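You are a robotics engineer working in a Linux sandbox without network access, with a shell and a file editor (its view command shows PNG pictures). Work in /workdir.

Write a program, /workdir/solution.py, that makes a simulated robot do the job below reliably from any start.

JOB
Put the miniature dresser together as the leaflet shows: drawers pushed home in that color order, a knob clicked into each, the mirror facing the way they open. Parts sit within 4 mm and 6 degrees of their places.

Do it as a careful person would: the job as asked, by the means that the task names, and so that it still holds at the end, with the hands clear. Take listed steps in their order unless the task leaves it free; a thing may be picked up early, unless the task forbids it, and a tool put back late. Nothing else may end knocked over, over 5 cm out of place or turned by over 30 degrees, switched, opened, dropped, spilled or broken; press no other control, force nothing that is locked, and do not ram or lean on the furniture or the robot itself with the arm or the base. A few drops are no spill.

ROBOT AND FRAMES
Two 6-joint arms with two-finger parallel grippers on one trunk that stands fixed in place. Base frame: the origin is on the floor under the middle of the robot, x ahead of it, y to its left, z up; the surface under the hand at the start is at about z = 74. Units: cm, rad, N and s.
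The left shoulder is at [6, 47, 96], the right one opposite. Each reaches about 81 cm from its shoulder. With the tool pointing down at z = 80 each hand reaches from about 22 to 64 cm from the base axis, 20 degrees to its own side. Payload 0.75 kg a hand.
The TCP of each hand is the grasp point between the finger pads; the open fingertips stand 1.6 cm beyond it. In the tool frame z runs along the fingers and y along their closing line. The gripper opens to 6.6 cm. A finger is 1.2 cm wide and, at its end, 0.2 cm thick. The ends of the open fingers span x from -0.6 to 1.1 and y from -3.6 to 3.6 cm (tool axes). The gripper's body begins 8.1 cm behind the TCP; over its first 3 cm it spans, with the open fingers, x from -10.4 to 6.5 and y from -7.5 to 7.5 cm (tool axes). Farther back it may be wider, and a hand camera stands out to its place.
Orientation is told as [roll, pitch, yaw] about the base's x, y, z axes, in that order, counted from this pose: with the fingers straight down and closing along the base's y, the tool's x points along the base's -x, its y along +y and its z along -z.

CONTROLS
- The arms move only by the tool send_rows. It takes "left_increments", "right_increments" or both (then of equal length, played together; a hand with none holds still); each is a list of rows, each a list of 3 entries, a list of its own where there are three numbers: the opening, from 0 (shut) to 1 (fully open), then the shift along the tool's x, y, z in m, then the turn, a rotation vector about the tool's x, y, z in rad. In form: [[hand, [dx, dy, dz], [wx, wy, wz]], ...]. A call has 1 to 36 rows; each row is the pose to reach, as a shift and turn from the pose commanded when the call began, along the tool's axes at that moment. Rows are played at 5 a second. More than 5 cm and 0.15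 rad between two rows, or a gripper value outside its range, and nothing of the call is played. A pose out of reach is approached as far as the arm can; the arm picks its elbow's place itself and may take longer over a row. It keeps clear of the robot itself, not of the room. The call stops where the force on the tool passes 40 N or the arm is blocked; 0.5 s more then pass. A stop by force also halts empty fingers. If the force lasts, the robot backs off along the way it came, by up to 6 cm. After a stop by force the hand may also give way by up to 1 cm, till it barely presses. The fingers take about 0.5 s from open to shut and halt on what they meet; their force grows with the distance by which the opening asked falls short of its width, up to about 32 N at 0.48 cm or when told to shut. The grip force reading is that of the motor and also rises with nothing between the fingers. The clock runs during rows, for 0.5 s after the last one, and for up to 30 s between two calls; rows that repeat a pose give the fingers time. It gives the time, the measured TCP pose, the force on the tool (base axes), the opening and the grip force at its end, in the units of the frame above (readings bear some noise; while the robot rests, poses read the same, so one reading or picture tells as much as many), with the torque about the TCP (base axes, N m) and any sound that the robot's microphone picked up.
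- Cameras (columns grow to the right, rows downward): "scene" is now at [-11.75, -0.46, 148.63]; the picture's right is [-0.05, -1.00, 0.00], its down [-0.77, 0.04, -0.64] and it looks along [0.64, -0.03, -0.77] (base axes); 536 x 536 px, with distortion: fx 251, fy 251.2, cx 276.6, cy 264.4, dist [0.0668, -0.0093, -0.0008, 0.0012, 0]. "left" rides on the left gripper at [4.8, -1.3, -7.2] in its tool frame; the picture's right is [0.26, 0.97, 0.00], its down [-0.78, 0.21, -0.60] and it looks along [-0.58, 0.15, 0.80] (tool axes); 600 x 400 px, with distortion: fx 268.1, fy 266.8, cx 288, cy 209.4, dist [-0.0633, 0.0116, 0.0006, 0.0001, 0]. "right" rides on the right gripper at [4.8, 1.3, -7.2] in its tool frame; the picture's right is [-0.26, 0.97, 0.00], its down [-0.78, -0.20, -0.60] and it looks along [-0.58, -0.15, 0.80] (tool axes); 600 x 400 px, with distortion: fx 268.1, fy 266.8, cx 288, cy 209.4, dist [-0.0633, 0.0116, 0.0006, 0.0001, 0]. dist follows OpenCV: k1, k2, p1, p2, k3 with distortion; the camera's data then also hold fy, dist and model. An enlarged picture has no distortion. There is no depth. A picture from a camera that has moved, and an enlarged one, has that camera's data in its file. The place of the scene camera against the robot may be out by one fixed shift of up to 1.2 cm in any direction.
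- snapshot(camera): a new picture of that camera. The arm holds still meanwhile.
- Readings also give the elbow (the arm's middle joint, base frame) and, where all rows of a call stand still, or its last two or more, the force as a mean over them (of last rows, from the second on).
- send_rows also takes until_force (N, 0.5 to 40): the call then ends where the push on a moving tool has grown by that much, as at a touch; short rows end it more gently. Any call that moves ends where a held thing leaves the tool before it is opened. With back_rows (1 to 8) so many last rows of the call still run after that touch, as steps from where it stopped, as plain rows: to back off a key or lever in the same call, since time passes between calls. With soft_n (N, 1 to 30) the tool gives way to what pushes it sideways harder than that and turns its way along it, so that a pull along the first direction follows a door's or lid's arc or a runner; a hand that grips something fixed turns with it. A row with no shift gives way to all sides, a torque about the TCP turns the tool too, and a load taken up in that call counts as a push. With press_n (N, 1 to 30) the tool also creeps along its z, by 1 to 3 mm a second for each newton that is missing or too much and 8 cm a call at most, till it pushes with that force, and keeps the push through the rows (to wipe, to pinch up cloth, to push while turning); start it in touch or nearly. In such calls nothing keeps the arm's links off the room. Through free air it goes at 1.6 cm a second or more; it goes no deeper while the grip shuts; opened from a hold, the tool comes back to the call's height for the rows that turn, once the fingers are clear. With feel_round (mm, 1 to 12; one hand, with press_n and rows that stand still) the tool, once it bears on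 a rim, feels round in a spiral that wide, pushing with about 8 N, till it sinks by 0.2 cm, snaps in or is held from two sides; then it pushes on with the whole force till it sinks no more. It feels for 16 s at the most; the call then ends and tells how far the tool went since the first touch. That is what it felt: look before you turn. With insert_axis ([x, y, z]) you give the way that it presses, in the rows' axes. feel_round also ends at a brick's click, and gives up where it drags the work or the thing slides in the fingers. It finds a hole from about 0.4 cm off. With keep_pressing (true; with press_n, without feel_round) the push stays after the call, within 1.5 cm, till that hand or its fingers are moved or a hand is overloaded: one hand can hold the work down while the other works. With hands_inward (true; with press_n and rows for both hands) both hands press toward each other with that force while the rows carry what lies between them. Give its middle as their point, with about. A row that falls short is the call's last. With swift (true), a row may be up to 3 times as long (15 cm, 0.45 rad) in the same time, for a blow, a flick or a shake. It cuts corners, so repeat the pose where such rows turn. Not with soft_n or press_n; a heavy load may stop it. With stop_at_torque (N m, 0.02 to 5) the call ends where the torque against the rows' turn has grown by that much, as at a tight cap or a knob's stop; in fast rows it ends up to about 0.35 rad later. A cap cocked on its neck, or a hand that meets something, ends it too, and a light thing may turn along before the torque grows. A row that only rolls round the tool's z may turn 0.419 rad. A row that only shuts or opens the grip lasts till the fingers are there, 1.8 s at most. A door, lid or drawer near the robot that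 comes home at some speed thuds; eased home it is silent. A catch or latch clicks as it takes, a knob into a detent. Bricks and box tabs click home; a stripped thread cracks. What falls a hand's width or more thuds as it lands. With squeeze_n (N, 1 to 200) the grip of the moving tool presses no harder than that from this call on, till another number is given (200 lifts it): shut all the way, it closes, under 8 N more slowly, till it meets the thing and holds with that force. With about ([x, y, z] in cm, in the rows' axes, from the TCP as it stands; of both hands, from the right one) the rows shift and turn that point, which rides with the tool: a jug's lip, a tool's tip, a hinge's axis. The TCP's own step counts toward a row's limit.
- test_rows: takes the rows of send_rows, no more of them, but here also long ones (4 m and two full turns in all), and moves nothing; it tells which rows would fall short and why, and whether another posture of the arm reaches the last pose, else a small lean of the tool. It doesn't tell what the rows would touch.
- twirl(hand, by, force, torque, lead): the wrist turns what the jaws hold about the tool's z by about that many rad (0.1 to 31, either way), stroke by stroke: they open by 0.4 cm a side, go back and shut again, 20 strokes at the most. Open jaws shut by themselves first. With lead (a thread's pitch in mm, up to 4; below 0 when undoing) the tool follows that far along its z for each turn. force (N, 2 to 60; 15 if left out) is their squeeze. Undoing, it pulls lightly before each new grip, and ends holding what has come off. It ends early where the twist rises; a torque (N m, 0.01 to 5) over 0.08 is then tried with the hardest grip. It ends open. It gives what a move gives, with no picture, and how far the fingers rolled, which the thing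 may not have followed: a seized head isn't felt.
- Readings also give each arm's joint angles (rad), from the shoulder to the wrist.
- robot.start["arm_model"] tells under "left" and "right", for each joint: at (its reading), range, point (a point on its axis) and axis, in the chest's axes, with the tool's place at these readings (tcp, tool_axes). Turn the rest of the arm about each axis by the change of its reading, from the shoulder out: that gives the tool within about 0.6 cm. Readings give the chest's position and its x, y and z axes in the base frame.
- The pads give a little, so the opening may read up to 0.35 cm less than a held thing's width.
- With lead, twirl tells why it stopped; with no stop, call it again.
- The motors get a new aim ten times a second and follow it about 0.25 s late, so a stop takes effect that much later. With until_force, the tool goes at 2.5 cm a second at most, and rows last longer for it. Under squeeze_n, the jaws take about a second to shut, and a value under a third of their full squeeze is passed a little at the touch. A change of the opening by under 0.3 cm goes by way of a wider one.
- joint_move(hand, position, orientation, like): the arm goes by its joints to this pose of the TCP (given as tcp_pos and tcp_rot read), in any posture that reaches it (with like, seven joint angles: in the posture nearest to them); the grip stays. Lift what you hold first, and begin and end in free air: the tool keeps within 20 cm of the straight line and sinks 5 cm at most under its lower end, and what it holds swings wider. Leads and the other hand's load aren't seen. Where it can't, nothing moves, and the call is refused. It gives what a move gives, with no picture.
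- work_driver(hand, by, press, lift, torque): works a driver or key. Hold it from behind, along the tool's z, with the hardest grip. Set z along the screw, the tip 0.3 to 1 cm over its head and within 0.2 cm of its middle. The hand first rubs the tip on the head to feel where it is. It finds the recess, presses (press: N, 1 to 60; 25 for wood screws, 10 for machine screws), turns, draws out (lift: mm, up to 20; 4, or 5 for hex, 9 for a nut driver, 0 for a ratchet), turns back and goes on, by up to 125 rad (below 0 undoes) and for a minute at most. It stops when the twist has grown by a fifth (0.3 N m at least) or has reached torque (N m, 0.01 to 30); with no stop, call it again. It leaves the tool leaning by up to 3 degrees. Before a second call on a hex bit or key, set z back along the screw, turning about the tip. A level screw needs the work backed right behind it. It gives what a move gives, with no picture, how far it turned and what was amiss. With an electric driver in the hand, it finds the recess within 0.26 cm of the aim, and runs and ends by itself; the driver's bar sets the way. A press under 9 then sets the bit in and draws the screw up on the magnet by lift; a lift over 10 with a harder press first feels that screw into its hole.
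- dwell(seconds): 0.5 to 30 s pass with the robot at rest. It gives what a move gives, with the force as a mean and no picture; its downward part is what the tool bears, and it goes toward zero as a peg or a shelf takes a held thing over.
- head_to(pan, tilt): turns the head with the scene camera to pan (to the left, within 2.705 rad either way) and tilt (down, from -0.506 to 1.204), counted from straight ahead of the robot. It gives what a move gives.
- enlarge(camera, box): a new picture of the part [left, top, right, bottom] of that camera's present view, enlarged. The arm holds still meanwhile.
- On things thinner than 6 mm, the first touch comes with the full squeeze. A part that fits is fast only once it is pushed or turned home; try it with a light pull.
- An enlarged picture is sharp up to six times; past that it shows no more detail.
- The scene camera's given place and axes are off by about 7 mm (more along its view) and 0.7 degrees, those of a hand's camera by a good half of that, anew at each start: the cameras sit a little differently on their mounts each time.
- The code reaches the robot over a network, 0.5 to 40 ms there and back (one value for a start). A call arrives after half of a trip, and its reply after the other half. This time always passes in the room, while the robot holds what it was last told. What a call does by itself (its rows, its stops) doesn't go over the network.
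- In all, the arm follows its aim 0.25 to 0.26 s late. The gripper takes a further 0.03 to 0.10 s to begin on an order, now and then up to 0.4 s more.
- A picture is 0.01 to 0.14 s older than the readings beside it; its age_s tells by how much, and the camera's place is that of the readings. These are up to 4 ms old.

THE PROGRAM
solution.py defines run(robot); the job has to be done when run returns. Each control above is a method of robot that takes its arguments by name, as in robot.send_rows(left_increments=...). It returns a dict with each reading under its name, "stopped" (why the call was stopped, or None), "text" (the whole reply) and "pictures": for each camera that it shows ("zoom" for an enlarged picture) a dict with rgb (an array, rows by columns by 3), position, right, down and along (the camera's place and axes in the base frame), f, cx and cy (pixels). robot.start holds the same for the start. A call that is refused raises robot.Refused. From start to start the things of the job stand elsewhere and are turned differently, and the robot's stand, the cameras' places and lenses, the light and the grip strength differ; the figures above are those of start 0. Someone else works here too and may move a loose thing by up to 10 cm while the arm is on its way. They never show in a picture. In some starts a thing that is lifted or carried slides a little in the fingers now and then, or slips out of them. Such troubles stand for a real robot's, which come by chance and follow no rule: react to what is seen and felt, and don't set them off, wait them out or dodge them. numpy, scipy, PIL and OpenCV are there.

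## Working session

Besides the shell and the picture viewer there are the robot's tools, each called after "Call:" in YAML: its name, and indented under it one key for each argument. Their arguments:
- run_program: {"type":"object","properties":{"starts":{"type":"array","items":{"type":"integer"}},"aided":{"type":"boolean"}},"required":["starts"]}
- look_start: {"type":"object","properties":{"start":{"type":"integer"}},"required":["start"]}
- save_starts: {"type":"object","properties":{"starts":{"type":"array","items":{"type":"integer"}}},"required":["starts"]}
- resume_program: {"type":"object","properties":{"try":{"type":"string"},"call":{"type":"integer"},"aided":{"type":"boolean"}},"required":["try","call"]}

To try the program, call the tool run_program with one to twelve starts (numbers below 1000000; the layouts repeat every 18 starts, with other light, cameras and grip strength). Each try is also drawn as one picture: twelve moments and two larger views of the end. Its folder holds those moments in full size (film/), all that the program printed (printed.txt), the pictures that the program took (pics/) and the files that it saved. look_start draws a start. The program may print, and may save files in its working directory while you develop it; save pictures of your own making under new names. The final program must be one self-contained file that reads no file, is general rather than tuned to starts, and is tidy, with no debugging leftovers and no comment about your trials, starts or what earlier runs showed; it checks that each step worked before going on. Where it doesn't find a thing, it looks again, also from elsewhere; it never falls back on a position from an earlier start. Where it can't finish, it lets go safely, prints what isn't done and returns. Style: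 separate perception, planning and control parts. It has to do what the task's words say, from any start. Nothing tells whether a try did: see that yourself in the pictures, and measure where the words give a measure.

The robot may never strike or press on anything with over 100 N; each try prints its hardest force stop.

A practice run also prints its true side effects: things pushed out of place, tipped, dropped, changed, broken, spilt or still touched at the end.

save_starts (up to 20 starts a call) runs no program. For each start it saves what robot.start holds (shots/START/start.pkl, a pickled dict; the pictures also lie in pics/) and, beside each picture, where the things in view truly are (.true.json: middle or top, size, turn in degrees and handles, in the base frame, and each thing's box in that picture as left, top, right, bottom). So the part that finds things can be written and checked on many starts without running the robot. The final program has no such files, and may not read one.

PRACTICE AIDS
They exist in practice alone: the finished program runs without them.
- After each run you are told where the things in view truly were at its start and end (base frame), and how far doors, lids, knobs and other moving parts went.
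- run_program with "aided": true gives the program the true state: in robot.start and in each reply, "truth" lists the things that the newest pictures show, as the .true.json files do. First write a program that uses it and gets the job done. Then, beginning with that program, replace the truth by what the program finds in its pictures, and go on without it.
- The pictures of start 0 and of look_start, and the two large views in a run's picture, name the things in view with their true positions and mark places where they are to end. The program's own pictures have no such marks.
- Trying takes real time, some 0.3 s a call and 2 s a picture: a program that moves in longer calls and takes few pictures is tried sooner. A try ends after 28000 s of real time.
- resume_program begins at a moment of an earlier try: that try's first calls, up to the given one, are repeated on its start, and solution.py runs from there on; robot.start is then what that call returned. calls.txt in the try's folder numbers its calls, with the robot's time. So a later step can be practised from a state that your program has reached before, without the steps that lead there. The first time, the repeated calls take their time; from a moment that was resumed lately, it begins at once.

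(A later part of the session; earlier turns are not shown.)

Call:
run_program:
  starts: [96,97,98,99,100,101,102,103,104,105,106,107]

```text
start 96: the program ran to its end; ended at 1140 s after 654 calls; force stops 0; side effects: none; picture: runs/034_start96/film.png
truly, at the start (base frame, cm): miniature dresser middle [34.6, 3.2, 85.7], turned -157.0 degrees; shelf board middle [40.0, -18.7, 78.6], turned -90.0 degrees; shelf board middle [46.0, -18.7, 78.6], turned -90.0 degrees; shelf board middle [52.0, -18.7, 78.6], turned -90.0 degrees; dresser top middle [49.2, -35.1, 75.2], turned 175.0 degrees; oval mirror middle [34.0, -18.7, 78.3], turned -90.0 degrees; blue drawer middle [50.5, 30.9, 78.4], turned -24.0 degrees; teal drawer middle [44.7, 18.5, 78.4], turned -12.0 degrees; green drawer middle [31.9, 23.6, 78.4], turned -33.0 degrees; cream drawer middle [49.9, -2.5, 78.4], turned -79.0 degrees; copper knob middle [29.6, -28.8, 75.4], turned 110.0 degrees; copper knob middle [29.2, -17.4, 75.4], turned 71.0 degrees; copper knob middle [54.9, -11.1, 75.4], turned 22.0 degrees; copper knob middle [27.8, -40.3, 75.4], turned -24.0 degrees; leaflet middle [64.2, 15.3, 99.5], turned -90.0 degrees; door key middle [36.2, 37.5, 77.5], turned -90.0 degrees
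truly, at the end (base frame, cm): miniature dresser middle [46.6, -1.6, 85.7], turned -87.0 degrees; shelf board middle [46.3, -1.6, 82.7], turned 93.0 degrees; shelf board middle [46.3, -1.7, 87.4], turned -87.0 degrees; shelf board middle [46.3, -1.7, 92.1], turned -87.0 degrees; dresser top middle [46.4, -1.7, 97.8], turned -87.0 degrees; oval mirror middle [47.6, -1.6, 101.7], turned -87.0 degrees; blue drawer middle [46.3, -1.5, 80.3], turned -87.0 degrees; teal drawer middle [46.3, -1.5, 85.0], turned -87.0 degrees; green drawer middle [46.3, -1.5, 89.7], turned -87.0 degrees; cream drawer middle [46.3, -1.6, 94.4], turned -87.0 degrees; copper knob middle [41.3, -1.8, 85.0], turned 93.0 degrees; copper knob middle [41.3, -1.8, 89.7], turned -87.0 degrees; copper knob middle [41.3, -1.8, 94.4], turned 93.0 degrees; copper knob middle [41.3, -1.8, 80.3], turned -87.0 degrees; door key middle [36.2, 37.5, 77.5], turned -90.0 degrees; thumb nut middle [33.0, 44.0, 74.8], turned 90.0 degrees
The dresser is together.
== end #654 t=1140 real=2211

start 97: the program ran to its end; ended at 1303 s after 711 calls; force stops 0; side effects: none; picture: runs/034_start97/film.png
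truly, at the start (base frame, cm): miniature dresser middle [49.8, -2.2, 85.7], turned -90.0 degrees; shelf board middle [40.0, -18.7, 78.6], turned -90.0 degrees; shelf board middle [46.0, -18.7, 78.6], turned -90.0 degrees; shelf board middle [52.0, -18.7, 78.6], turned -90.0 degrees; dresser top middle [49.5, -33.4, 75.2], turned 0.0 degrees; oval mirror middle [34.0, -18.7, 78.3], turned -90.0 degrees; blue drawer middle [37.8, 18.6, 78.4], turned 163.0 degrees; teal drawer middle [50.9, 12.6, 78.4], turned -56.0 degrees; green drawer middle [48.6, 30.3, 78.4], turned -5.0 degrees; cream drawer middle [33.2, -0.2, 78.4], turned -93.0 degrees; copper knob middle [35.7, -26.2, 75.4], turned -131.0 degrees; copper knob middle [39.1, -27.9, 75.4], turned -81.0 degrees; copper knob middle [28.3, -24.7, 75.4], turned 17.0 degrees; copper knob middle [43.1, -11.3, 75.4], turned -54.0 degrees; leaflet middle [64.2, 15.3, 99.5], turned -90.0 degrees; door key middle [36.2, 37.5, 77.5], turned -90.0 degrees
truly, at the end (base frame, cm): miniature dresser middle [46.9, -0.2, 85.7], turned -89.0 degrees; shelf board middle [46.6, -0.1, 82.7], turned 91.0 degrees; shelf board middle [46.6, -0.1, 87.4], turned -89.0 degrees; shelf board middle [46.6, -0.1, 92.1], turned -89.0 degrees; dresser top middle [46.8, -0.1, 97.8], turned -88.0 degrees; oval mirror middle [48.0, -0.1, 101.7], turned -88.0 degrees; blue drawer middle [46.6, -0.1, 80.3], turned -89.0 degrees; teal drawer middle [46.6, -0.1, 85.0], turned -88.0 degrees; green drawer middle [46.6, -0.1, 89.7], turned -89.0 degrees; cream drawer middle [46.6, -0.1, 94.4], turned -89.0 degrees; copper knob middle [41.6, -0.2, 85.0], turned -89.0 degrees; copper knob middle [41.6, -0.2, 80.3], turned 91.0 degrees; copper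 knob middle [41.6, -0.2, 94.4], turned -89.0 degrees; copper knob middle [41.6, -0.2, 89.7], turned 91.0 degrees; door key middle [36.2, 37.5, 77.5], turned -90.0 degrees; thumb nut middle [33.0, 44.0, 74.8], turned 90.0 degrees
fit the top: the top slipped out of the fingers
fit the teal drawer: it found no way there; nothing moved
The dresser is together.
== end #710 t=1302 real=2575

start 98: the program ran to its end; ended at 1223 s after 699 calls; force stops 0; side effects: none; picture: runs/034_start98/film.png
truly, at the start (base frame, cm): miniature dresser middle [50.3, -3.2, 85.7], turned -87.0 degrees; shelf board middle [40.0, -18.7, 78.6], turned -90.0 degrees; shelf board middle [46.0, -18.7, 78.6], turned -90.0 degrees; shelf board middle [52.0, -18.7, 78.6], turned -90.0 degrees; dresser top middle [48.8, -35.7, 75.2], turned -22.0 degrees; oval mirror middle [34.0, -18.7, 78.3], turned -90.0 degrees; blue drawer middle [38.6, 11.4, 78.4], turned -142.0 degrees; teal drawer middle [46.2, 34.4, 78.4], turned 179.0 degrees; green drawer middle [33.6, 30.4, 78.4], turned -180.0 degrees; cream drawer middle [48.9, 22.0, 78.4], turned -24.0 degrees; copper knob middle [34.3, -4.2, 75.4], turned 45.0 degrees; copper knob middle [34.8, -0.1, 75.4], turned -62.0 degrees; copper knob middle [39.1, 0.9, 75.4], turned -55.0 degrees; copper knob middle [26.9, -27.8, 75.4], turned 47.0 degrees; leaflet middle [64.2, 15.3, 99.5], turned -90.0 degrees; door key middle [36.3, 37.5, 77.5], turned -90.0 degrees
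truly, at the end (base frame, cm): miniature dresser middle [46.4, -3.1, 85.7], turned -89.0 degrees; shelf board middle [46.1, -3.1, 82.7], turned 91.0 degrees; shelf board middle [46.1, -3.1, 87.4], turned -89.0 degrees; shelf board middle [46.1, -3.1, 92.1], turned -89.0 degrees; dresser top middle [46.3, -3.1, 97.8], turned -89.0 degrees; oval mirror middle [47.5, -3.0, 101.7], turned -89.0 degrees; blue drawer middle [46.1, -3.0, 80.3], turned -89.0 degrees; teal drawer middle [46.1, -3.0, 85.0], turned -89.0 degrees; green drawer middle [46.1, -3.0, 89.7], turned -89.0 degrees; cream drawer middle [46.1, -3.0, 94.4], turned -89.0 degrees; copper knob middle [41.1, -3.1, 89.7], turned 91.0 degrees; copper knob middle [41.1, -3.1, 85.0], turned 91.0 degrees; copper knob middle [41.1, -3.1, 94.4], turned 91.0 degrees; copper knob middle [41.1, -3.1, 80.3], turned 91.0 degrees; door key middle [36.3, 37.5, 77.5], turned -90.0 degrees; thumb nut middle [33.0, 44.0, 74.8], turned 90.0 degrees
The dresser is together.
== end #699 t=1222 real=2412

start 99: the program ran to its end; ended at 1337 s after 765 calls; force stops 0; side effects: none; picture: runs/034_start99/film.png
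truly, at the start (base frame, cm): miniature dresser middle [44.1, -4.6, 85.7], turned -88.0 degrees; shelf board middle [40.0, -18.7, 78.6], turned -90.0 degrees; shelf board middle [46.0, -18.7, 78.6], turned -90.0 degrees; shelf board middle [52.0, -18.7, 78.6], turned -90.0 degrees; dresser top middle [49.9, -35.1, 75.2], turned 0.0 degrees; oval mirror middle [34.0, -18.7, 78.3], turned -90.0 degrees; blue drawer middle [36.6, 11.7, 78.4], turned -109.0 degrees; teal drawer middle [48.8, 26.0, 78.4], turned -106.0 degrees; green drawer middle [33.8, 25.0, 78.4], turned -90.0 degrees; cream drawer middle [49.2, 12.5, 78.4], turned -92.0 degrees; copper knob middle [29.1, 3.2, 75.4], turned 176.0 degrees; copper knob middle [30.9, -26.2, 75.4], turned 73.0 degrees; copper knob middle [40.1, -27.8, 75.4], turned 81.0 degrees; leaflet middle [64.2, 15.3, 99.5], turned -90.0 degrees; door key middle [36.3, 37.5, 77.5], turned -90.0 degrees
truly, at the end (base frame, cm): miniature dresser middle [45.3, -3.0, 85.7], turned -90.0 degrees; shelf board middle [45.0, -3.0, 82.7], turned -90.0 degrees; shelf board middle [44.9, -3.0, 87.4], turned -90.0 degrees; shelf board middle [44.8, -3.0, 92.1], turned -90.0 degrees; dresser top middle [45.2, -2.9, 97.8], turned -90.0 degrees; oval mirror middle [46.3, -2.9, 101.7], turned -91.0 degrees; blue drawer middle [45.0, -2.9, 80.3], turned -90.0 degrees; teal drawer middle [45.0, -2.9, 85.0], turned -90.0 degrees; green drawer middle [44.9, -2.9, 89.7], turned -90.0 degrees; cream drawer middle [44.9, -2.9, 94.4], turned -90.0 degrees; copper knob middle [40.0, -2.9, 80.3], turned -90.0 degrees; copper knob middle [39.8, -2.9, 94.4], turned 90.0 degrees; copper knob middle [40.0, -2.9, 85.0], turned 90.0 degrees; copper knob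 middle [39.9, -2.9, 89.7], turned -90.0 degrees; door key middle [36.3, 37.5, 77.5], turned -90.0 degrees; thumb nut middle [33.0, 44.0, 74.8], turned 90.0 degrees
fit the blue drawer: the blue has shifted in the fingers
The dresser is together.
== end #765 t=1337 real=2847

start 100: the program ran to its end; ended at 1334 s after 722 calls; force stops 0; side effects: none; picture: runs/034_start100/film.png
truly, at the start (base frame, cm): miniature dresser middle [55.0, -3.0, 85.7], turned -98.0 degrees; shelf board middle [45.0, -23.7, 78.6], turned -90.0 degrees; shelf board middle [51.0, -23.7, 78.6], turned -90.0 degrees; shelf board middle [57.0, -23.7, 78.6], turned -90.0 degrees; dresser top middle [54.4, -40.6, 75.2], turned 59.0 degrees; oval mirror middle [39.0, -23.7, 78.3], turned -90.0 degrees; blue drawer middle [45.3, 0.0, 78.4], turned 90.0 degrees; teal drawer middle [55.3, 19.1, 78.4], turned -79.0 degrees; green drawer middle [47.5, 20.2, 78.4], turned 78.0 degrees; cream drawer middle [36.1, 13.6, 78.4], turned 37.0 degrees; copper knob middle [42.1, -10.6, 75.4], turned 50.0 degrees; copper knob middle [40.2, -45.4, 75.4], turned 140.0 degrees; copper knob middle [30.8, -45.2, 75.4], turned 71.0 degrees; door key middle [41.3, 32.5, 77.5], turned -90.0 degrees; leaflet middle [69.2, 10.3, 99.5], turned -90.0 degrees
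truly, at the end (base frame, cm): miniature dresser middle [46.8, 1.4, 85.7], turned -87.0 degrees; shelf board middle [46.5, 1.4, 82.7], turned -88.0 degrees; shelf board middle [46.5, 1.4, 87.4], turned -88.0 degrees; shelf board middle [46.4, 1.4, 92.1], turned -87.0 degrees; dresser top middle [46.8, 1.4, 97.8], turned -87.0 degrees; oval mirror middle [48.0, 1.4, 101.7], turned -87.0 degrees; blue drawer middle [46.5, 1.4, 80.3], turned -88.0 degrees; teal drawer middle [46.5, 1.4, 85.0], turned -88.0 degrees; green drawer middle [46.5, 1.4, 89.7], turned -87.0 degrees; cream drawer middle [46.5, 1.4, 94.4], turned -87.0 degrees; copper knob middle [41.5, 1.2, 94.4], turned 93.0 degrees; copper knob middle [41.5, 1.2, 80.3], turned -87.0 degrees; copper knob middle [41.5, 1.2, 89.7], turned -87.0 degrees; copper knob middle [41.5, 1.2, 85.0], turned 92.0 degrees; door key middle [41.3, 32.5, 77.5], turned -90.0 degrees; thumb nut middle [38.0, 39.0, 74.8], turned 90.0 degrees
The dresser is together.
== end #722 t=1333 real=2815

start 101: the program ran to its end; ended at 727 s after 375 calls; force stops 0; side effects: none; picture: runs/034_start101/film.png
truly, at the start (base frame, cm): miniature dresser middle [39.7, 3.1, 85.7], turned 3.0 degrees; shelf board middle [45.0, -13.7, 78.6], turned -90.0 degrees; shelf board middle [51.0, -13.7, 78.6], turned -90.0 degrees; shelf board middle [57.0, -13.7, 78.6], turned -90.0 degrees; dresser top middle [54.3, -28.4, 75.2], turned 2.0 degrees; oval mirror middle [39.0, -13.7, 78.3], turned -90.0 degrees; blue drawer middle [39.8, 17.0, 78.4], turned -100.0 degrees; teal drawer middle [58.2, 27.8, 78.4], turned -82.0 degrees; green drawer middle [45.7, 30.0, 78.4], turned -68.0 degrees; cream drawer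 middle [57.6, 16.2, 78.4], turned -17.0 degrees; copper knob middle [32.7, -24.5, 75.4], turned -117.0 degrees; copper knob middle [60.2, -7.2, 75.4], turned -82.0 degrees; copper knob middle [34.0, -11.1, 75.4], turned 12.0 degrees; leaflet middle [69.1, 20.3, 99.5], turned -90.0 degrees; door key middle [41.2, 42.5, 77.5], turned -90.0 degrees
truly, at the end (base frame, cm): miniature dresser middle [45.1, 2.4, 85.7], turned -91.0 degrees; shelf board middle [44.9, 2.4, 82.7], turned -91.0 degrees; shelf board middle [44.9, 2.4, 87.4], turned -91.0 degrees; shelf board middle [44.8, 2.4, 92.1], turned -91.0 degrees; dresser top middle [45.0, 2.3, 97.8], turned -91.0 degrees; oval mirror middle [39.0, -13.7, 78.3], turned -90.0 degrees; blue drawer middle [39.8, 17.0, 78.4], turned -100.0 degrees; teal drawer middle [58.2, 27.8, 78.4], turned -82.0 degrees; green drawer middle [45.7, 30.0, 78.4], turned -68.0 degrees; cream drawer middle [38.6, 2.5, 94.1], turned -90.0 degrees; copper knob middle [32.7, -24.5, 75.4], turned -117.0 degrees; copper knob middle [42.5, -25.7, 75.8], turned 9.0 degrees; copper knob middle [34.0, -11.1, 75.4], turned 12.0 degrees; door key middle [41.2, 42.5, 77.5], turned -90.0 degrees; red t-shirt middle [41.6, -52.8, 77.4], its own corners (two of the hem, then the upper outer ends) [[32.8, -49.4, 74.2], [42.8, -62.1, 74.1], [45.2, -54.5, 74.1], [37.6, -44.3, 74.1]], the middle of its top edge [48.5, -48.2, 75.0], 21% lying open; thumb nut middle [38.0, 49.0, 74.8], turned 90.0 degrees
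fit the cream drawer: the cream and its seat are not where they were thought to be
fit the cream drawer: the cream and its seat are not where they were thought to be
fit the cream drawer: the cream and its seat are not where they were thought to be
fit the cream drawer: the left arm cannot reach a pose
fit the cream drawer: the cream drawer is not where it was thought to be
fit the cream drawer: the cream drawer is not where it was thought to be
fit the cream drawer: the cream drawer is not where it was thought to be
Not done: fit the cream drawer; fit the green drawer; fit the teal drawer; fit the blue drawer; make sure of shelf 3; make sure of shelf 2; fit the blue drawer's knob; fit the teal drawer's knob; fit the green drawer's knob; fit the cream drawer's knob; fit the mirror
== end #375 t=726 real=1437

start 102: the program ran to its end; ended at 1179 s after 687 calls; force stops 0; side effects: none; picture: runs/034_start102/film.png
truly, at the start (base frame, cm): miniature dresser middle [52.4, 2.5, 85.7], turned 99.0 degrees; shelf board middle [45.0, -13.7, 78.6], turned -90.0 degrees; shelf board middle [51.0, -13.7, 78.6], turned -90.0 degrees; shelf board middle [57.0, -13.7, 78.6], turned -90.0 degrees; dresser top middle [54.2, -28.7, 75.2], turned -1.0 degrees; oval mirror middle [39.0, -13.7, 78.3], turned -90.0 degrees; blue drawer middle [37.8, 6.7, 78.4], turned -62.0 degrees; teal drawer middle [58.6, 29.1, 78.4], turned 97.0 degrees; green drawer middle [43.3, 27.7, 78.4], turned 78.0 degrees; cream drawer middle [55.5, 16.8, 78.4], turned -90.0 degrees; copper knob middle [31.9, -26.6, 75.4], turned 8.0 degrees; copper knob middle [35.1, -31.8, 75.4], turned 7.0 degrees; copper knob middle [35.0, -2.0, 75.4], turned -67.0 degrees; copper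 knob middle [45.8, -23.0, 74.9], turned 89.0 degrees; leaflet middle [69.2, 20.3, 99.5], turned -90.0 degrees; door key middle [41.3, 42.5, 77.5], turned -90.0 degrees
truly, at the end (base frame, cm): miniature dresser middle [46.2, 1.3, 85.7], turned -88.0 degrees; shelf board middle [45.9, 1.3, 82.7], turned -88.0 degrees; shelf board middle [45.9, 1.3, 87.4], turned -88.0 degrees; shelf board middle [45.9, 1.3, 92.1], turned -88.0 degrees; dresser top middle [46.1, 1.3, 97.8], turned -87.0 degrees; oval mirror middle [47.2, 1.4, 101.7], turned -87.0 degrees; blue drawer middle [45.9, 1.4, 80.3], turned -88.0 degrees; teal drawer middle [45.9, 1.4, 85.0], turned -88.0 degrees; green drawer middle [45.9, 1.4, 89.7], turned -88.0 degrees; cream drawer middle [45.9, 1.4, 94.4], turned -88.0 degrees; copper knob middle [40.9, 1.2, 80.3], turned 92.0 degrees; copper knob middle [40.9, 1.2, 85.0], turned -88.0 degrees; copper knob middle [40.9, 1.2, 89.7], turned -88.0 degrees; copper knob middle [40.9, 1.2, 94.4], turned -88.0 degrees; door key middle [41.3, 42.5, 77.5], turned -90.0 degrees; thumb nut middle [38.0, 49.0, 74.8], turned 90.0 degrees
stand the carcass up: the left arm stopped: stopped in row 16 (left hand): the held thing left the tool; the commanded pose is now the measured one
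The dresser is together.
== end #687 t=1179 real=2327

start 103: the program ran to its end; ended at 1214 s after 702 calls; force stops 0; side effects: none; picture: runs/034_start103/film.png
truly, at the start (base frame, cm): miniature dresser middle [53.9, 7.2, 85.7], turned -87.0 degrees; shelf board middle [45.0, -8.7, 78.6], turned -90.0 degrees; shelf board middle [51.0, -8.7, 78.6], turned -90.0 degrees; shelf board middle [57.0, -8.7, 78.6], turned -90.0 degrees; dresser top middle [54.6, -23.4, 75.2], turned 0.0 degrees; oval mirror middle [39.0, -8.7, 78.3], turned -90.0 degrees; blue drawer middle [47.6, 21.5, 78.4], turned -156.0 degrees; teal drawer middle [47.3, 39.3, 78.4], turned -52.0 degrees; green drawer middle [32.8, 13.5, 78.4], turned -101.0 degrees; cream drawer middle [35.7, 29.6, 78.4], turned 55.0 degrees; copper knob middle [33.1, -26.9, 75.4], turned 135.0 degrees; copper knob middle [43.9, 6.3, 75.4], turned -4.0 degrees; copper knob middle [45.9, -26.3, 74.8], turned 91.0 degrees; leaflet middle [69.1, 25.3, 99.5], turned -90.0 degrees; door key middle [41.2, 47.5, 77.5], turned -90.0 degrees; thumb nut middle [38.0, 54.0, 74.8], turned 90.0 degrees
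truly, at the end (base frame, cm): miniature dresser middle [46.3, 6.5, 85.7], turned -90.0 degrees; shelf board middle [46.1, 6.6, 82.7], turned -90.0 degrees; shelf board middle [46.1, 6.6, 87.4], turned -90.0 degrees; shelf board middle [46.0, 6.6, 92.1], turned -90.0 degrees; dresser top middle [46.3, 6.6, 97.8], turned -90.0 degrees; oval mirror middle [47.5, 6.6, 101.7], turned -89.0 degrees; blue drawer middle [46.1, 6.6, 80.3], turned -90.0 degrees; teal drawer middle [46.1, 6.6, 85.0], turned -90.0 degrees; green drawer middle [46.1, 6.6, 89.7], turned -90.0 degrees; cream drawer middle [46.1, 6.6, 94.4], turned -90.0 degrees; copper knob middle [41.1, 6.6, 80.3], turned 90.0 degrees; copper knob middle [41.0, 6.6, 89.7], turned -90.0 degrees; copper knob middle [41.1, 6.6, 85.0], turned 90.0 degrees; copper knob middle [41.0, 6.6, 94.4], turned -90.0 degrees; door key middle [41.2, 47.5, 77.5], turned -90.0 degrees; red t-shirt middle [41.6, -47.8, 77.4], its own corners (two of the hem, then the upper outer ends) [[32.8, -44.4, 74.2], [42.8, -57.1, 74.1], [45.2, -49.5, 74.1], [37.6, -39.3, 74.1]], the middle of its top edge [48.5, -43.2, 75.0], 21% lying open
The dresser is together.
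== end #702 t=1213 real=2366

start 104: the program ran to its end; ended at 1372 s after 742 calls; force stops 0; side effects: none; picture: runs/034_start104/film.png
truly, at the start (base frame, cm): miniature dresser middle [49.2, 9.7, 85.7], turned -85.0 degrees; shelf board middle [40.0, -8.7, 78.6], turned -90.0 degrees; shelf board middle [46.0, -8.7, 78.6], turned -90.0 degrees; shelf board middle [52.0, -8.7, 78.6], turned -90.0 degrees; dresser top middle [49.3, -23.5, 75.2], turned 3.0 degrees; oval mirror middle [34.0, -8.7, 78.3], turned -90.0 degrees; blue drawer middle [35.8, 20.0, 78.4], turned 7.0 degrees; teal drawer middle [47.0, 34.3, 78.4], turned 42.0 degrees; green drawer middle [34.3, 37.1, 78.4], turned -3.0 degrees; cream drawer middle [50.5, 21.0, 78.4], turned 179.0 degrees; copper knob middle [29.1, -9.8, 75.4], turned -172.0 degrees; copper knob middle [33.4, 6.3, 75.4], turned 146.0 degrees; copper knob middle [38.9, -28.6, 75.4], turned 91.0 degrees; copper knob middle [35.6, -17.1, 75.4], turned -26.0 degrees; leaflet middle [64.2, 25.3, 99.5], turned -90.0 degrees; door key middle [36.3, 47.5, 77.5], turned -90.0 degrees
truly, at the end (base frame, cm): miniature dresser middle [48.5, 5.9, 85.7], turned -86.0 degrees; shelf board middle [48.3, 5.9, 82.7], turned -86.0 degrees; shelf board middle [48.2, 5.9, 87.4], turned -86.0 degrees; shelf board middle [48.1, 5.8, 92.1], turned -87.0 degrees; dresser top middle [48.4, 5.8, 97.8], turned -86.0 degrees; oval mirror middle [49.6, 5.9, 101.7], turned -87.0 degrees; blue drawer middle [48.3, 5.9, 80.3], turned -86.0 degrees; teal drawer middle [48.3, 5.9, 85.0], turned -86.0 degrees; green drawer middle [48.3, 5.9, 89.7], turned -86.0 degrees; cream drawer middle [48.3, 5.9, 94.4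], turned -86.0 degrees; copper knob middle [43.2, 5.6, 85.0], turned 94.0 degrees; copper knob middle [43.3, 5.6, 94.4], turned -86.0 degrees; copper knob middle [43.2, 5.6, 80.3], turned 94.0 degrees; copper knob middle [43.3, 5.6, 89.7], turned -87.0 degrees; door key middle [36.3, 47.5, 77.5], turned -90.0 degrees; red t-shirt middle [36.6, -47.8, 77.4], its own corners (two of the hem, then the upper outer ends) [[27.8, -44.4, 74.2], [37.8, -57.1, 74.1], [40.2, -49.5, 74.1], [32.6, -39.3, 74.1]], the middle of its top edge [43.5, -43.3, 75.0], 21% lying open
fit the mirror: the mirror does not go in
The dresser is together.
== end #742 t=1372 real=3167

start 105: the program ran to its end; ended at 1165 s after 690 calls; force stops 0; side effects: none; picture: runs/034_start105/film.png
truly, at the start (base frame, cm): miniature dresser middle [52.6, 3.3, 85.7], turned 93.0 degrees; shelf board middle [45.0, -13.7, 78.6], turned -90.0 degrees; shelf board middle [51.0, -13.7, 78.6], turned -90.0 degrees; shelf board middle [57.0, -13.7, 78.6], turned -90.0 degrees; dresser top middle [52.9, -28.2, 75.2], turned -4.0 degrees; oval mirror middle [39.0, -13.7, 78.3], turned -90.0 degrees; blue drawer middle [36.5, -0.1, 78.4], turned -125.0 degrees; teal drawer middle [58.5, 19.0, 78.4], turned -85.0 degrees; green drawer middle [45.6, 30.0, 78.4], turned 34.0 degrees; cream drawer middle [45.6, 19.2, 78.4], turned 20.0 degrees; copper knob middle [37.5, -25.7, 75.8], turned 90.0 degrees; copper knob middle [40.1, -21.7, 75.4], turned -116.0 degrees; copper knob middle [36.0, -14.4, 75.4], turned 38.0 degrees; copper knob middle [44.4, 3.3, 75.4], turned 2.0 degrees; leaflet middle [69.2, 20.3, 99.5], turned -90.0 degrees
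truly, at the end (base frame, cm): miniature dresser middle [45.6, 1.8, 85.7], turned -90.0 degrees; shelf board middle [45.4, 1.9, 82.7], turned -90.0 degrees; shelf board middle [45.4, 1.9, 87.4], turned -90.0 degrees; shelf board middle [45.4, 1.9, 92.1], turned -90.0 degrees; dresser top middle [45.6, 1.8, 97.8], turned -90.0 degrees; oval mirror middle [46.7, 1.9, 101.7], turned -90.0 degrees; blue drawer middle [45.4, 1.9, 80.3], turned -90.0 degrees; teal drawer middle [45.4, 1.9, 85.0], turned -90.0 degrees; green drawer middle [45.3, 1.9, 89.7], turned -90.0 degrees; cream drawer middle [45.4, 1.9, 94.4], turned -90.0 degrees; copper knob middle [40.3, 1.9, 80.3], turned 90.0 degrees; copper knob middle [40.3, 1.9, 94.4], turned -90.0 degrees; copper knob middle [40.3, 1.9, 85.0], turned -90.0 degrees; copper knob middle [40.3, 1.9, 89.7], turned 90.0 degrees; door key middle [41.3, 42.5, 77.5], turned -90.0 degrees; thumb nut middle [38.0, 49.0, 74.8], turned 90.0 degrees
The dresser is together.
== end #690 t=1164 real=2353

start 106: the program ran to its end; ended at 1019 s after 569 calls; force stops 1, the hardest at 40 N; side effects: none; picture: runs/034_start106/film.png
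truly, at the start (base frame, cm): miniature dresser middle [38.3, 1.7, 85.7], turned -119.0 degrees; shelf board middle [40.0, -18.7, 78.6], turned -90.0 degrees; shelf board middle [46.0, -18.7, 78.6], turned -90.0 degrees; shelf board middle [52.0, -18.7, 78.6], turned -90.0 degrees; dresser top middle [46.3, -38.8, 75.2], turned 177.0 degrees; oval mirror middle [34.0, -18.7, 78.3], turned -90.0 degrees; blue drawer middle [29.9, 27.1, 78.4], turned -79.0 degrees; teal drawer middle [34.0, 14.5, 78.4], turned -1.0 degrees; green drawer middle [46.7, 26.4, 78.4], turned 9.0 degrees; copper knob middle [30.3, -25.7, 75.4], turned 170.0 degrees; copper knob middle [27.6, -39.4, 75.4], turned -100.0 degrees; copper knob middle [27.2, -35.2, 75.4], turned -75.0 degrees; copper knob middle [27.2, -12.0, 75.4], turned -129.0 degrees; leaflet middle [64.2, 15.3, 99.5], turned -90.0 degrees; door key middle [36.3, 37.5, 77.5], turned -90.0 degrees
truly, at the end (base frame, cm): miniature dresser middle [46.8, 0.1, 85.7], turned -90.0 degrees; shelf board middle [46.6, 0.1, 82.7], turned 90.0 degrees; shelf board middle [46.6, 0.1, 87.4], turned -90.0 degrees; shelf board middle [46.6, 0.1, 92.1], turned -90.0 degrees; dresser top middle [46.8, 0.2, 97.8], turned -90.0 degrees; oval mirror middle [47.9, 0.1, 101.7], turned -90.0 degrees; blue drawer middle [46.6, 0.2, 80.3], turned -90.0 degrees; teal drawer middle [46.6, 0.2, 85.0], turned -90.0 degrees; green drawer middle [46.6, 0.2, 89.7], turned -90.0 degrees; cream drawer middle [46.6, 0.2, 94.4], turned -90.0 degrees; copper knob middle [41.5, 0.2, 89.7], turned 90.0 degrees; copper knob middle [41.5, 0.2, 94.4], turned 90.0 degrees; copper knob middle [41.5, 0.2, 80.3], turned -90.0 degrees; copper knob middle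 [41.5, 0.2, 85.0], turned 90.0 degrees; door key middle [36.3, 37.5, 77.5], turned -90.0 degrees; thumb nut middle [33.0, 44.0, 74.8], turned 90.0 degrees
stand the carcass up: the right arm stopped: stopped in row 3 (right hand): the force on the tool passed its limit at 40 N (the readings are from after the stop); the commanded pose is now the measured one
The dresser is together.
== end #569 t=1018 real=1972

start 107: the program ran to its end; ended at 1444 s after 738 calls; force stops 0; side effects: none; picture: runs/034_start107/film.png
truly, at the start (base frame, cm): miniature dresser middle [52.0, 7.3, 85.7], turned -73.0 degrees; shelf board middle [45.0, -13.7, 78.6], turned -90.0 degrees; shelf board middle [51.0, -13.7, 78.6], turned -90.0 degrees; shelf board middle [57.0, -13.7, 78.6], turned -90.0 degrees; dresser top middle [54.5, -28.4, 75.2], turned 0.0 degrees; oval mirror middle [39.0, -13.7, 78.3], turned -90.0 degrees; blue drawer middle [37.6, 15.2, 78.4], turned 120.0 degrees; teal drawer middle [51.3, 32.5, 78.4], turned 118.0 degrees; green drawer middle [35.0, 32.7, 78.4], turned -50.0 degrees; cream drawer middle [53.9, 20.8, 78.4], turned -164.0 degrees; copper knob middle [33.2, -5.8, 75.4], turned 116.0 degrees; copper knob middle [32.2, -25.1, 75.4], turned 115.0 degrees; copper knob middle [34.1, -16.8, 75.4], turned -157.0 degrees; copper knob middle [34.2, 5.8, 75.4], turned -74.0 degrees; leaflet middle [69.4, 17.6, 99.5], turned -90.0 degrees; door key middle [41.3, 42.5, 77.5], turned -90.0 degrees
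truly, at the end (base frame, cm): miniature dresser middle [46.7, 2.0, 85.7], turned -93.0 degrees; shelf board middle [46.4, 2.1, 82.7], turned -93.0 degrees; shelf board middle [46.4, 2.1, 87.4], turned -93.0 degrees; shelf board middle [46.4, 2.1, 92.1], turned -93.0 degrees; dresser top middle [46.6, 2.0, 97.8], turned -93.0 degrees; oval mirror middle [47.7, 1.9, 101.7], turned -93.0 degrees; blue drawer middle [46.4, 2.1, 80.3], turned -93.0 degrees; teal drawer middle [46.4, 2.1, 85.0], turned -93.0 degrees; green drawer middle [46.4, 2.1, 89.7], turned -93.0 degrees; cream drawer middle [46.4, 2.2, 94.4], turned -93.0 degrees; copper knob middle [41.4, 2.4, 94.4], turned 87.0 degrees; copper knob middle [41.4, 2.4, 80.3], turned 87.0 degrees; copper knob middle [41.4, 2.4, 85.0], turned 87.0 degrees; copper knob middle [41.4, 2.4, 89.7], turned -93.0 degrees; door key middle [41.3, 42.5, 77.5], turned -90.0 degrees; red t-shirt middle [41.6, -52.8, 77.4], its own corners (two of the hem, then the upper outer ends) [[32.8, -49.4, 74.2], [42.8, -62.1, 74.1], [45.2, -54.5, 74.1], [37.6, -44.3, 74.1]], the middle of its top edge [48.5, -48.3, 75.0], 21% lying open
fit the blue drawer: the blue has shifted in the fingers
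The dresser is together.
== end #738 t=1443 real=3469
```

```bash
cd /workdir; awk '/^== 9 /{p=1} p' runs/034_start101/trace.txt | cut -c1-190 | sed -n '22,130p'
```

```text
   #245 look r 0.88/249 0.89/604 hand 0.03 0.1 | top q0.88 0.01 0.0 | carcass q0.71 0.04 0.1  5.3s 
        seen [-0.06  0.02  0.08  0.17  0.22  0.05]
   #246 guide [-0.22  0.05  0.08  0.26  1.    0.13] [6.9, 4.2, 8.7] w2.32
   #247 guide [-0.06  0.04  0.08  0.04  0.23  0.12] [-7.6, -8.0, -1.2] w2.32
   #249 look r 0.89/248 0.89/603 hand 0.04 0.1 | top q0.88 0.02 0.5 | carcass q0.71 0.03 0.1  4.5s 
        seen [-0.05  0.01  0.09  0.06 -0.36  0.12]
   #250 fingers (4.2,) -> 4.22
   #256 front []
   #256 survey missing [] moved [] 5.5s
== 10 fit the cream drawer  #256 t=411 real=733
   plan cream left last=True from [58. 15. 82.] along [ 0.46 -0.22 -0.86] to [36.  2. 94.] along [ 0.86 -0.51 -0.08] cam [-0.51 -0.86  0.05] 5.3s
   #258 look l 0.82/343 hand 0.11 0.2 | cream q0.88 0.15 0.2  1.7s 
   #261 fingers (0,) -> 3.80
   #265 look l FAIL hand 0.00 0.0 | cream q0.00 0.00 0.0 | carcass q0.00 0.00 0.0  23.2s 
fit the cream drawer: the cream and its seat are not where they were thought to be
== 10 fit the cream drawer  #265 t=435 real=794 c50
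   #274 front []
   #274 survey missing [] moved [] 8.3s
   plan cream left last=True from [ 27.  40. 110.] along [ 0.05  0.02 -1.  ] to [36.  2. 94.] along [ 0.86 -0.51 -0.08] cam [-0.51 -0.86  0.05] 0.4s
   #279 look l FAIL hand 0.00 0.0 | cream q0.00 0.00 0.0 | carcass q0.00 0.00 0.0  28.3s 
fit the cream drawer: the cream and its seat are not where they were thought to be
== 10 fit the cream drawer  #279 t=475 real=893 c51
   #288 front []
   #288 survey missing [] moved [] 6.1s
   plan cream left last=True from [ 27.  40. 110.] along [ 0.05  0.02 -1.  ] to [36.  2. 94.] along [ 0.86 -0.51 -0.08] cam [-0.51 -0.86  0.05] 0.3s
   #293 look l FAIL hand 0.00 0.0 | cream q0.00 0.00 0.0 | carcass q0.00 0.00 0.0  24.0s 
fit the cream drawer: the cream and its seat are not where they were thought to be
== 10 fit the cream drawer  #293 t=513 real=979 c52
   #302 front []
   #302 survey missing [] moved [] 5.7s
   plan cream left last=True from [ 27.  40. 110.] along [ 0.04  0.02 -1.  ] to [36.  2. 94.] along [ 0.86 -0.51 -0.08] cam [-0.51 -0.86  0.05] 0.4s
   #307 look l 0.72/453 0.85/664 hand 0.11 0.2 | cream q0.52 0.83 43.9 | carcass q0.90 0.04 0.2  22.4s WIDE
        seen [-5.36  0.31 13.98  1.04 43.55  1.91]
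fit the cream drawer: the left arm cannot reach a pose
== 10 fit the cream drawer  #308 t=571 real=1085 c53
   #317 front []
   #317 survey missing [] moved [] 8.3s
   plan cream left last=True from [ 27.  40. 110.] along [ 0.05  0.02 -1.  ] to [37.  2. 94.] along [ 0.26 -0.96 -0.12] cam [-0.96 -0.27  0.04] 0.5s
   #321 look l 0.83/370 0.90/539 hand 0.06 0.2 | cream q0.57 0.18 3.9 | carcass q0.94 0.04 0.3  23.9s WIDE
        seen [-0.09  0.49 11.68  3.44  0.85 -1.05]
   #322 guide [ 0.06  0.08 10.13 -0.39  0.1  -0.12] [-6.0, 4.2, 3.2] w3.65
   #324 look l 0.83/362 0.89/555 hand 0.07 0.1 | cream q0.58 0.01 0.1 | carcass q0.94 0.02 0.2  15.3s 
        seen [ 0.05  0.04 10.13 -0.3   0.13 -0.17]
   #325 guide [ 0.08  0.12  9.21 -0.2   0.07 -0.04] [-6.6, 5.6, 1.7] w3.65
   #326 guide [-0.14  0.51  9.8   0.06  0.35  0.25] [7.6, -5.2, -7.5] w3.65
   #327 guide [-0.12  0.31  9.27 -0.3   0.02 -0.02] [-7.2, 6.1, 1.5] w3.65
   #328 guide [0.   0.54 9.81 0.16 0.13 0.39] [7.1, -6.2, -6.7] w3.65
   #329 guide [ 0.12  0.19  9.21 -0.11 -0.15  0.03] [-7.4, 3.6, 2.1] w3.65
   #330 guide [-0.04  0.52  9.71  0.14  0.16  0.09] [7.4, -6.2, -6.9] w3.65
   #331 guide [ 0.05  0.19  9.32 -0.19  0.01  0.17] [-5.9, 5.5, 3.7] w3.65
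   #332 guide [ 0.07  0.36  7.66 -0.29 -0.15  0.34] [-5.1, 4.2, 3.5] w3.65
   #334 look l 0.80/399 0.87/554 hand 0.06 0.1 | cream q0.53 0.01 0.3 | carcass q0.91 0.03 0.4  28.6s 
        seen [ 0.13  0.41  7.56 -0.01  0.04  0.31]
   #335 guide [ 0.04  0.06  4.28 -0.11 -0.02  0.23] [-8.1, 5.1, 3.1] w3.65
   #337 look l 0.82/449 0.86/540 hand 0.01 0.1 | cream q0.54 0.01 0.2 | carcass q0.87 0.02 0.3  21.6s 
        seen [ 0.02  0.07  4.29 -0.   -0.08  0.19]
   #338 fingers (5.8,) -> 5.74
   #343 look r FAIL hand 0.00 0.0 | cream q0.00 0.00 0.0 | carcass q0.00 0.00 0.0  4.9s 
fit the cream drawer: the cream drawer is not where it was thought to be
== 10 fit the cream drawer  #343 t=673 real=1357 c54
   #351 front ['cream 4.53']
   #351 survey missing [] moved [] 5.9s
   #355 look r FAIL hand 0.00 0.0 | cream q0.00 0.00 0.0 | carcass q0.00 0.00 0.0  5.8s 
fit the cream drawer: the cream drawer is not where it was thought to be
== 10 fit the cream drawer  #355 t=694 real=1389 c55
   #364 front ['cream 4.53']
   #364 survey missing [] moved [] 5.9s
   #367 look r FAIL hand 0.00 0.0 | cream q0.00 0.00 0.0 | carcass q0.00 0.00 0.0  5.1s 
fit the cream drawer: the cream drawer is not where it was thought to be
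   #375 front ['cream 4.53']
   #375 survey missing [] moved [] 5.8s
Not done: fit the cream drawer; fit the green drawer; fit the teal drawer; fit the blue drawer; make sure of shelf 3; make sure of shelf 2; fit the blue drawer's knob; fit the teal drawer's 
== end #375 t=726 real=1437
```

```bash
cd /workdir && awk '/^== 5 /{p=1} /^== 9/{p=0} p' runs/034_start106/trace.txt | cut -c1-220
```

```text
== 5 stand the carcass up  #146 t=264 real=472
   plan cream right last=True from [53.  1. 82.] along [ 0.44  0.25 -0.86] to [ 50. -31.  82.] along [ 0.5  -0.08 -0.86] cam [-0.87 -0.05 -0.5 ] 1.0s
   #148 look r 0.82/133 hand 0.11 0.1 | cream q0.91 0.12 0.0  1.9s 
   #151 fingers (0,) -> 3.89
   #153 STOP stopped in row 3 (right hand): the force on the tool passed its limit at 40 N (the readings are from after the stop); the commanded pose is now the measured one
stand the carcass up: the right arm stopped: stopped in row 3 (right hand): the force on the tool passed its limit at 40 N (the readings are from after the stop); the commanded pose is now the measured one
== 5 stand the carcass up  #153 t=278 real=495 c50
   #159 survey missing [] moved [] 4.3s
   plan cream right last=True from [ 26. -44. 110.] along [ 0.01 -0.05 -1.  ] to [ 50. -31.  83.] along [ 0.5  -0.08 -0.86] cam [-0.86 -0.05 -0.5 ] 0.2s
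   #163 look r 0.86/211 0.83/365 hand 0.11 0.5 | cream q0.78 0.11 9.1  5.1s WIDE
   #165 fingers (5.8,) -> 5.78
   #167 look r 0.88/226 hand 0.05 0.2 | cream q0.80 0.05 0.1  1.9s 
   #171 survey missing [] moved [] 5.9s
   plan carcass right last=True from [31. -8. 82.] along [-0.28  0.   -0.96] to [42. -8. 85.] along [ 0.97  0.   -0.26] cam [0.26 0.   0.97] 0.2s
   #173 look r 0.87/314 hand 0.11 0.3 | carcass q0.86 0.04 0.0  4.9s 
   #176 fingers (0,) -> 0.86
   #179 look r 0.75/204 0.84/385 hand 0.03 0.4 | carcass q0.74 0.23 1.0  3.9s 
   #182 look r 0.78/201 0.85/403 hand 0.06 0.1 | carcass q0.76 0.03 0.2  3.3s 
   #185 fingers (3.0,) -> 2.97
   #188 look r 0.78/347 0.83/443 hand 0.05 0.2 | carcass q0.76 0.34 0.4  3.9s 
   #193 front []
   #193 survey missing [] moved [] 6.1s
```

```bash
cd /workdir && ls && ls runs | tail -15 && cat dev/ld.py && wc -l src/*.py && diff -rq src src_v17
```

```text
dev
pics
runs
shots
solution.py
src
src_planA
src_v10
src_v11
src_v12
src_v13
src_v14
src_v14b
src_v15
src_v16
src_v17
src_v7
src_v8
src_v9
start0
v
033_start93
033_start94
033_start95
034_start100
034_start101
034_start102
034_start103
034_start104
034_start105
034_start106
034_start107
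034_start96
034_start97
034_start98
034_start99
# offline: loads all of src + tail; helpers to load logged looks/surveys/checkpoints
import glob,sys,json,os
for _f in sorted(glob.glob('/workdir/src/*.py'))+['/workdir/dev/tail.py']:
    _s=open(_f).read()
    if _f.endswith('tail.py'): _s=_s[:_s.index('def wrap_method')]
    exec(compile(_s,_f,'exec'))
print=_print
def rd(r): return sorted(glob.glob('/workdir/runs/'+r+'*'))[0]
def ck(r,k): return loads(pickle.load(open(f'{rd(r)}/c{k:02d}.pk','rb'))[1])
class Replay:
    def __init__(s,pics): s.pics=[dict(p,rgb=cv2.imdecode(p['rgb'],1)) for p in pics]
    def snapshot(s,camera): return {'pictures':{camera:s.pics.pop(0)}}
    def enlarge(s,camera,box): return {'pictures':{'zoom':s.pics.pop(0)}}
def lk(r,n):
    "-> job, arm, freedoms, args, kwargs, truth; job.worker.eyes.look(arm,freedoms,*args,**kwargs) replays it"
    global _ROBOT
    b,pics,truth=pickle.load(open(f'{rd(r)}/l{n:04d}.pk','rb')); _ROBOT=Replay(pics); return (*loads(b),truth)
def sv(r,n):
    "-> job, view, truth"
    b,pics,truth=pickle.load(open(f'{rd(r)}/s{n:04d}.pk','rb')); job=loads(b); E=job.worker.eyes
    return job,View(Replay(pics).pics[0],E.camera,E.palette),truth
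def sheet(ims,cols,out='/workdir/v/a.png',sc=1):
    H=max(i.shape[0] for i in ims); W=max(i.shape[1] for i in ims)
    ims=[cv2.copyMakeBorder(i,0,H-i.shape[0],0,W-i.shape[1],0) for i in ims]
    while len(ims)%cols: ims.append(np.zeros((H,W,3),np.uint8))
    im=np.vstack([np.hstack(ims[i:i+cols]) for i in range(0,len(ims),cols)])
    cv2.imwrite(out,cv2.resize(im,None,fx=sc,fy=sc,interpolation=cv2.INTER_AREA))
TOPPED=CARCASS
Scene.cluttered=np.zeros(Scene.CELLS.shape[:2],bool); Scene.clutter=[]
_pf=Arm.palette_for
def _pf2(s,p):
    if not hasattr(s,'palettes'): s.palettes=[s.palette] if getattr(s,'palette',None) else []
    return _pf(s,p)
Arm.palette_for=_pf2; Arm.failed_grips=[]
   187 src/a_geometry.py
   200 src/b_shapes.py
   454 src/c_vision.py
   435 src/d_finding.py
   595 src/e_planning.py
   390 src/f_control.py
   508 src/g_skills.py
   147 src/h_job.py
  2916 total
```

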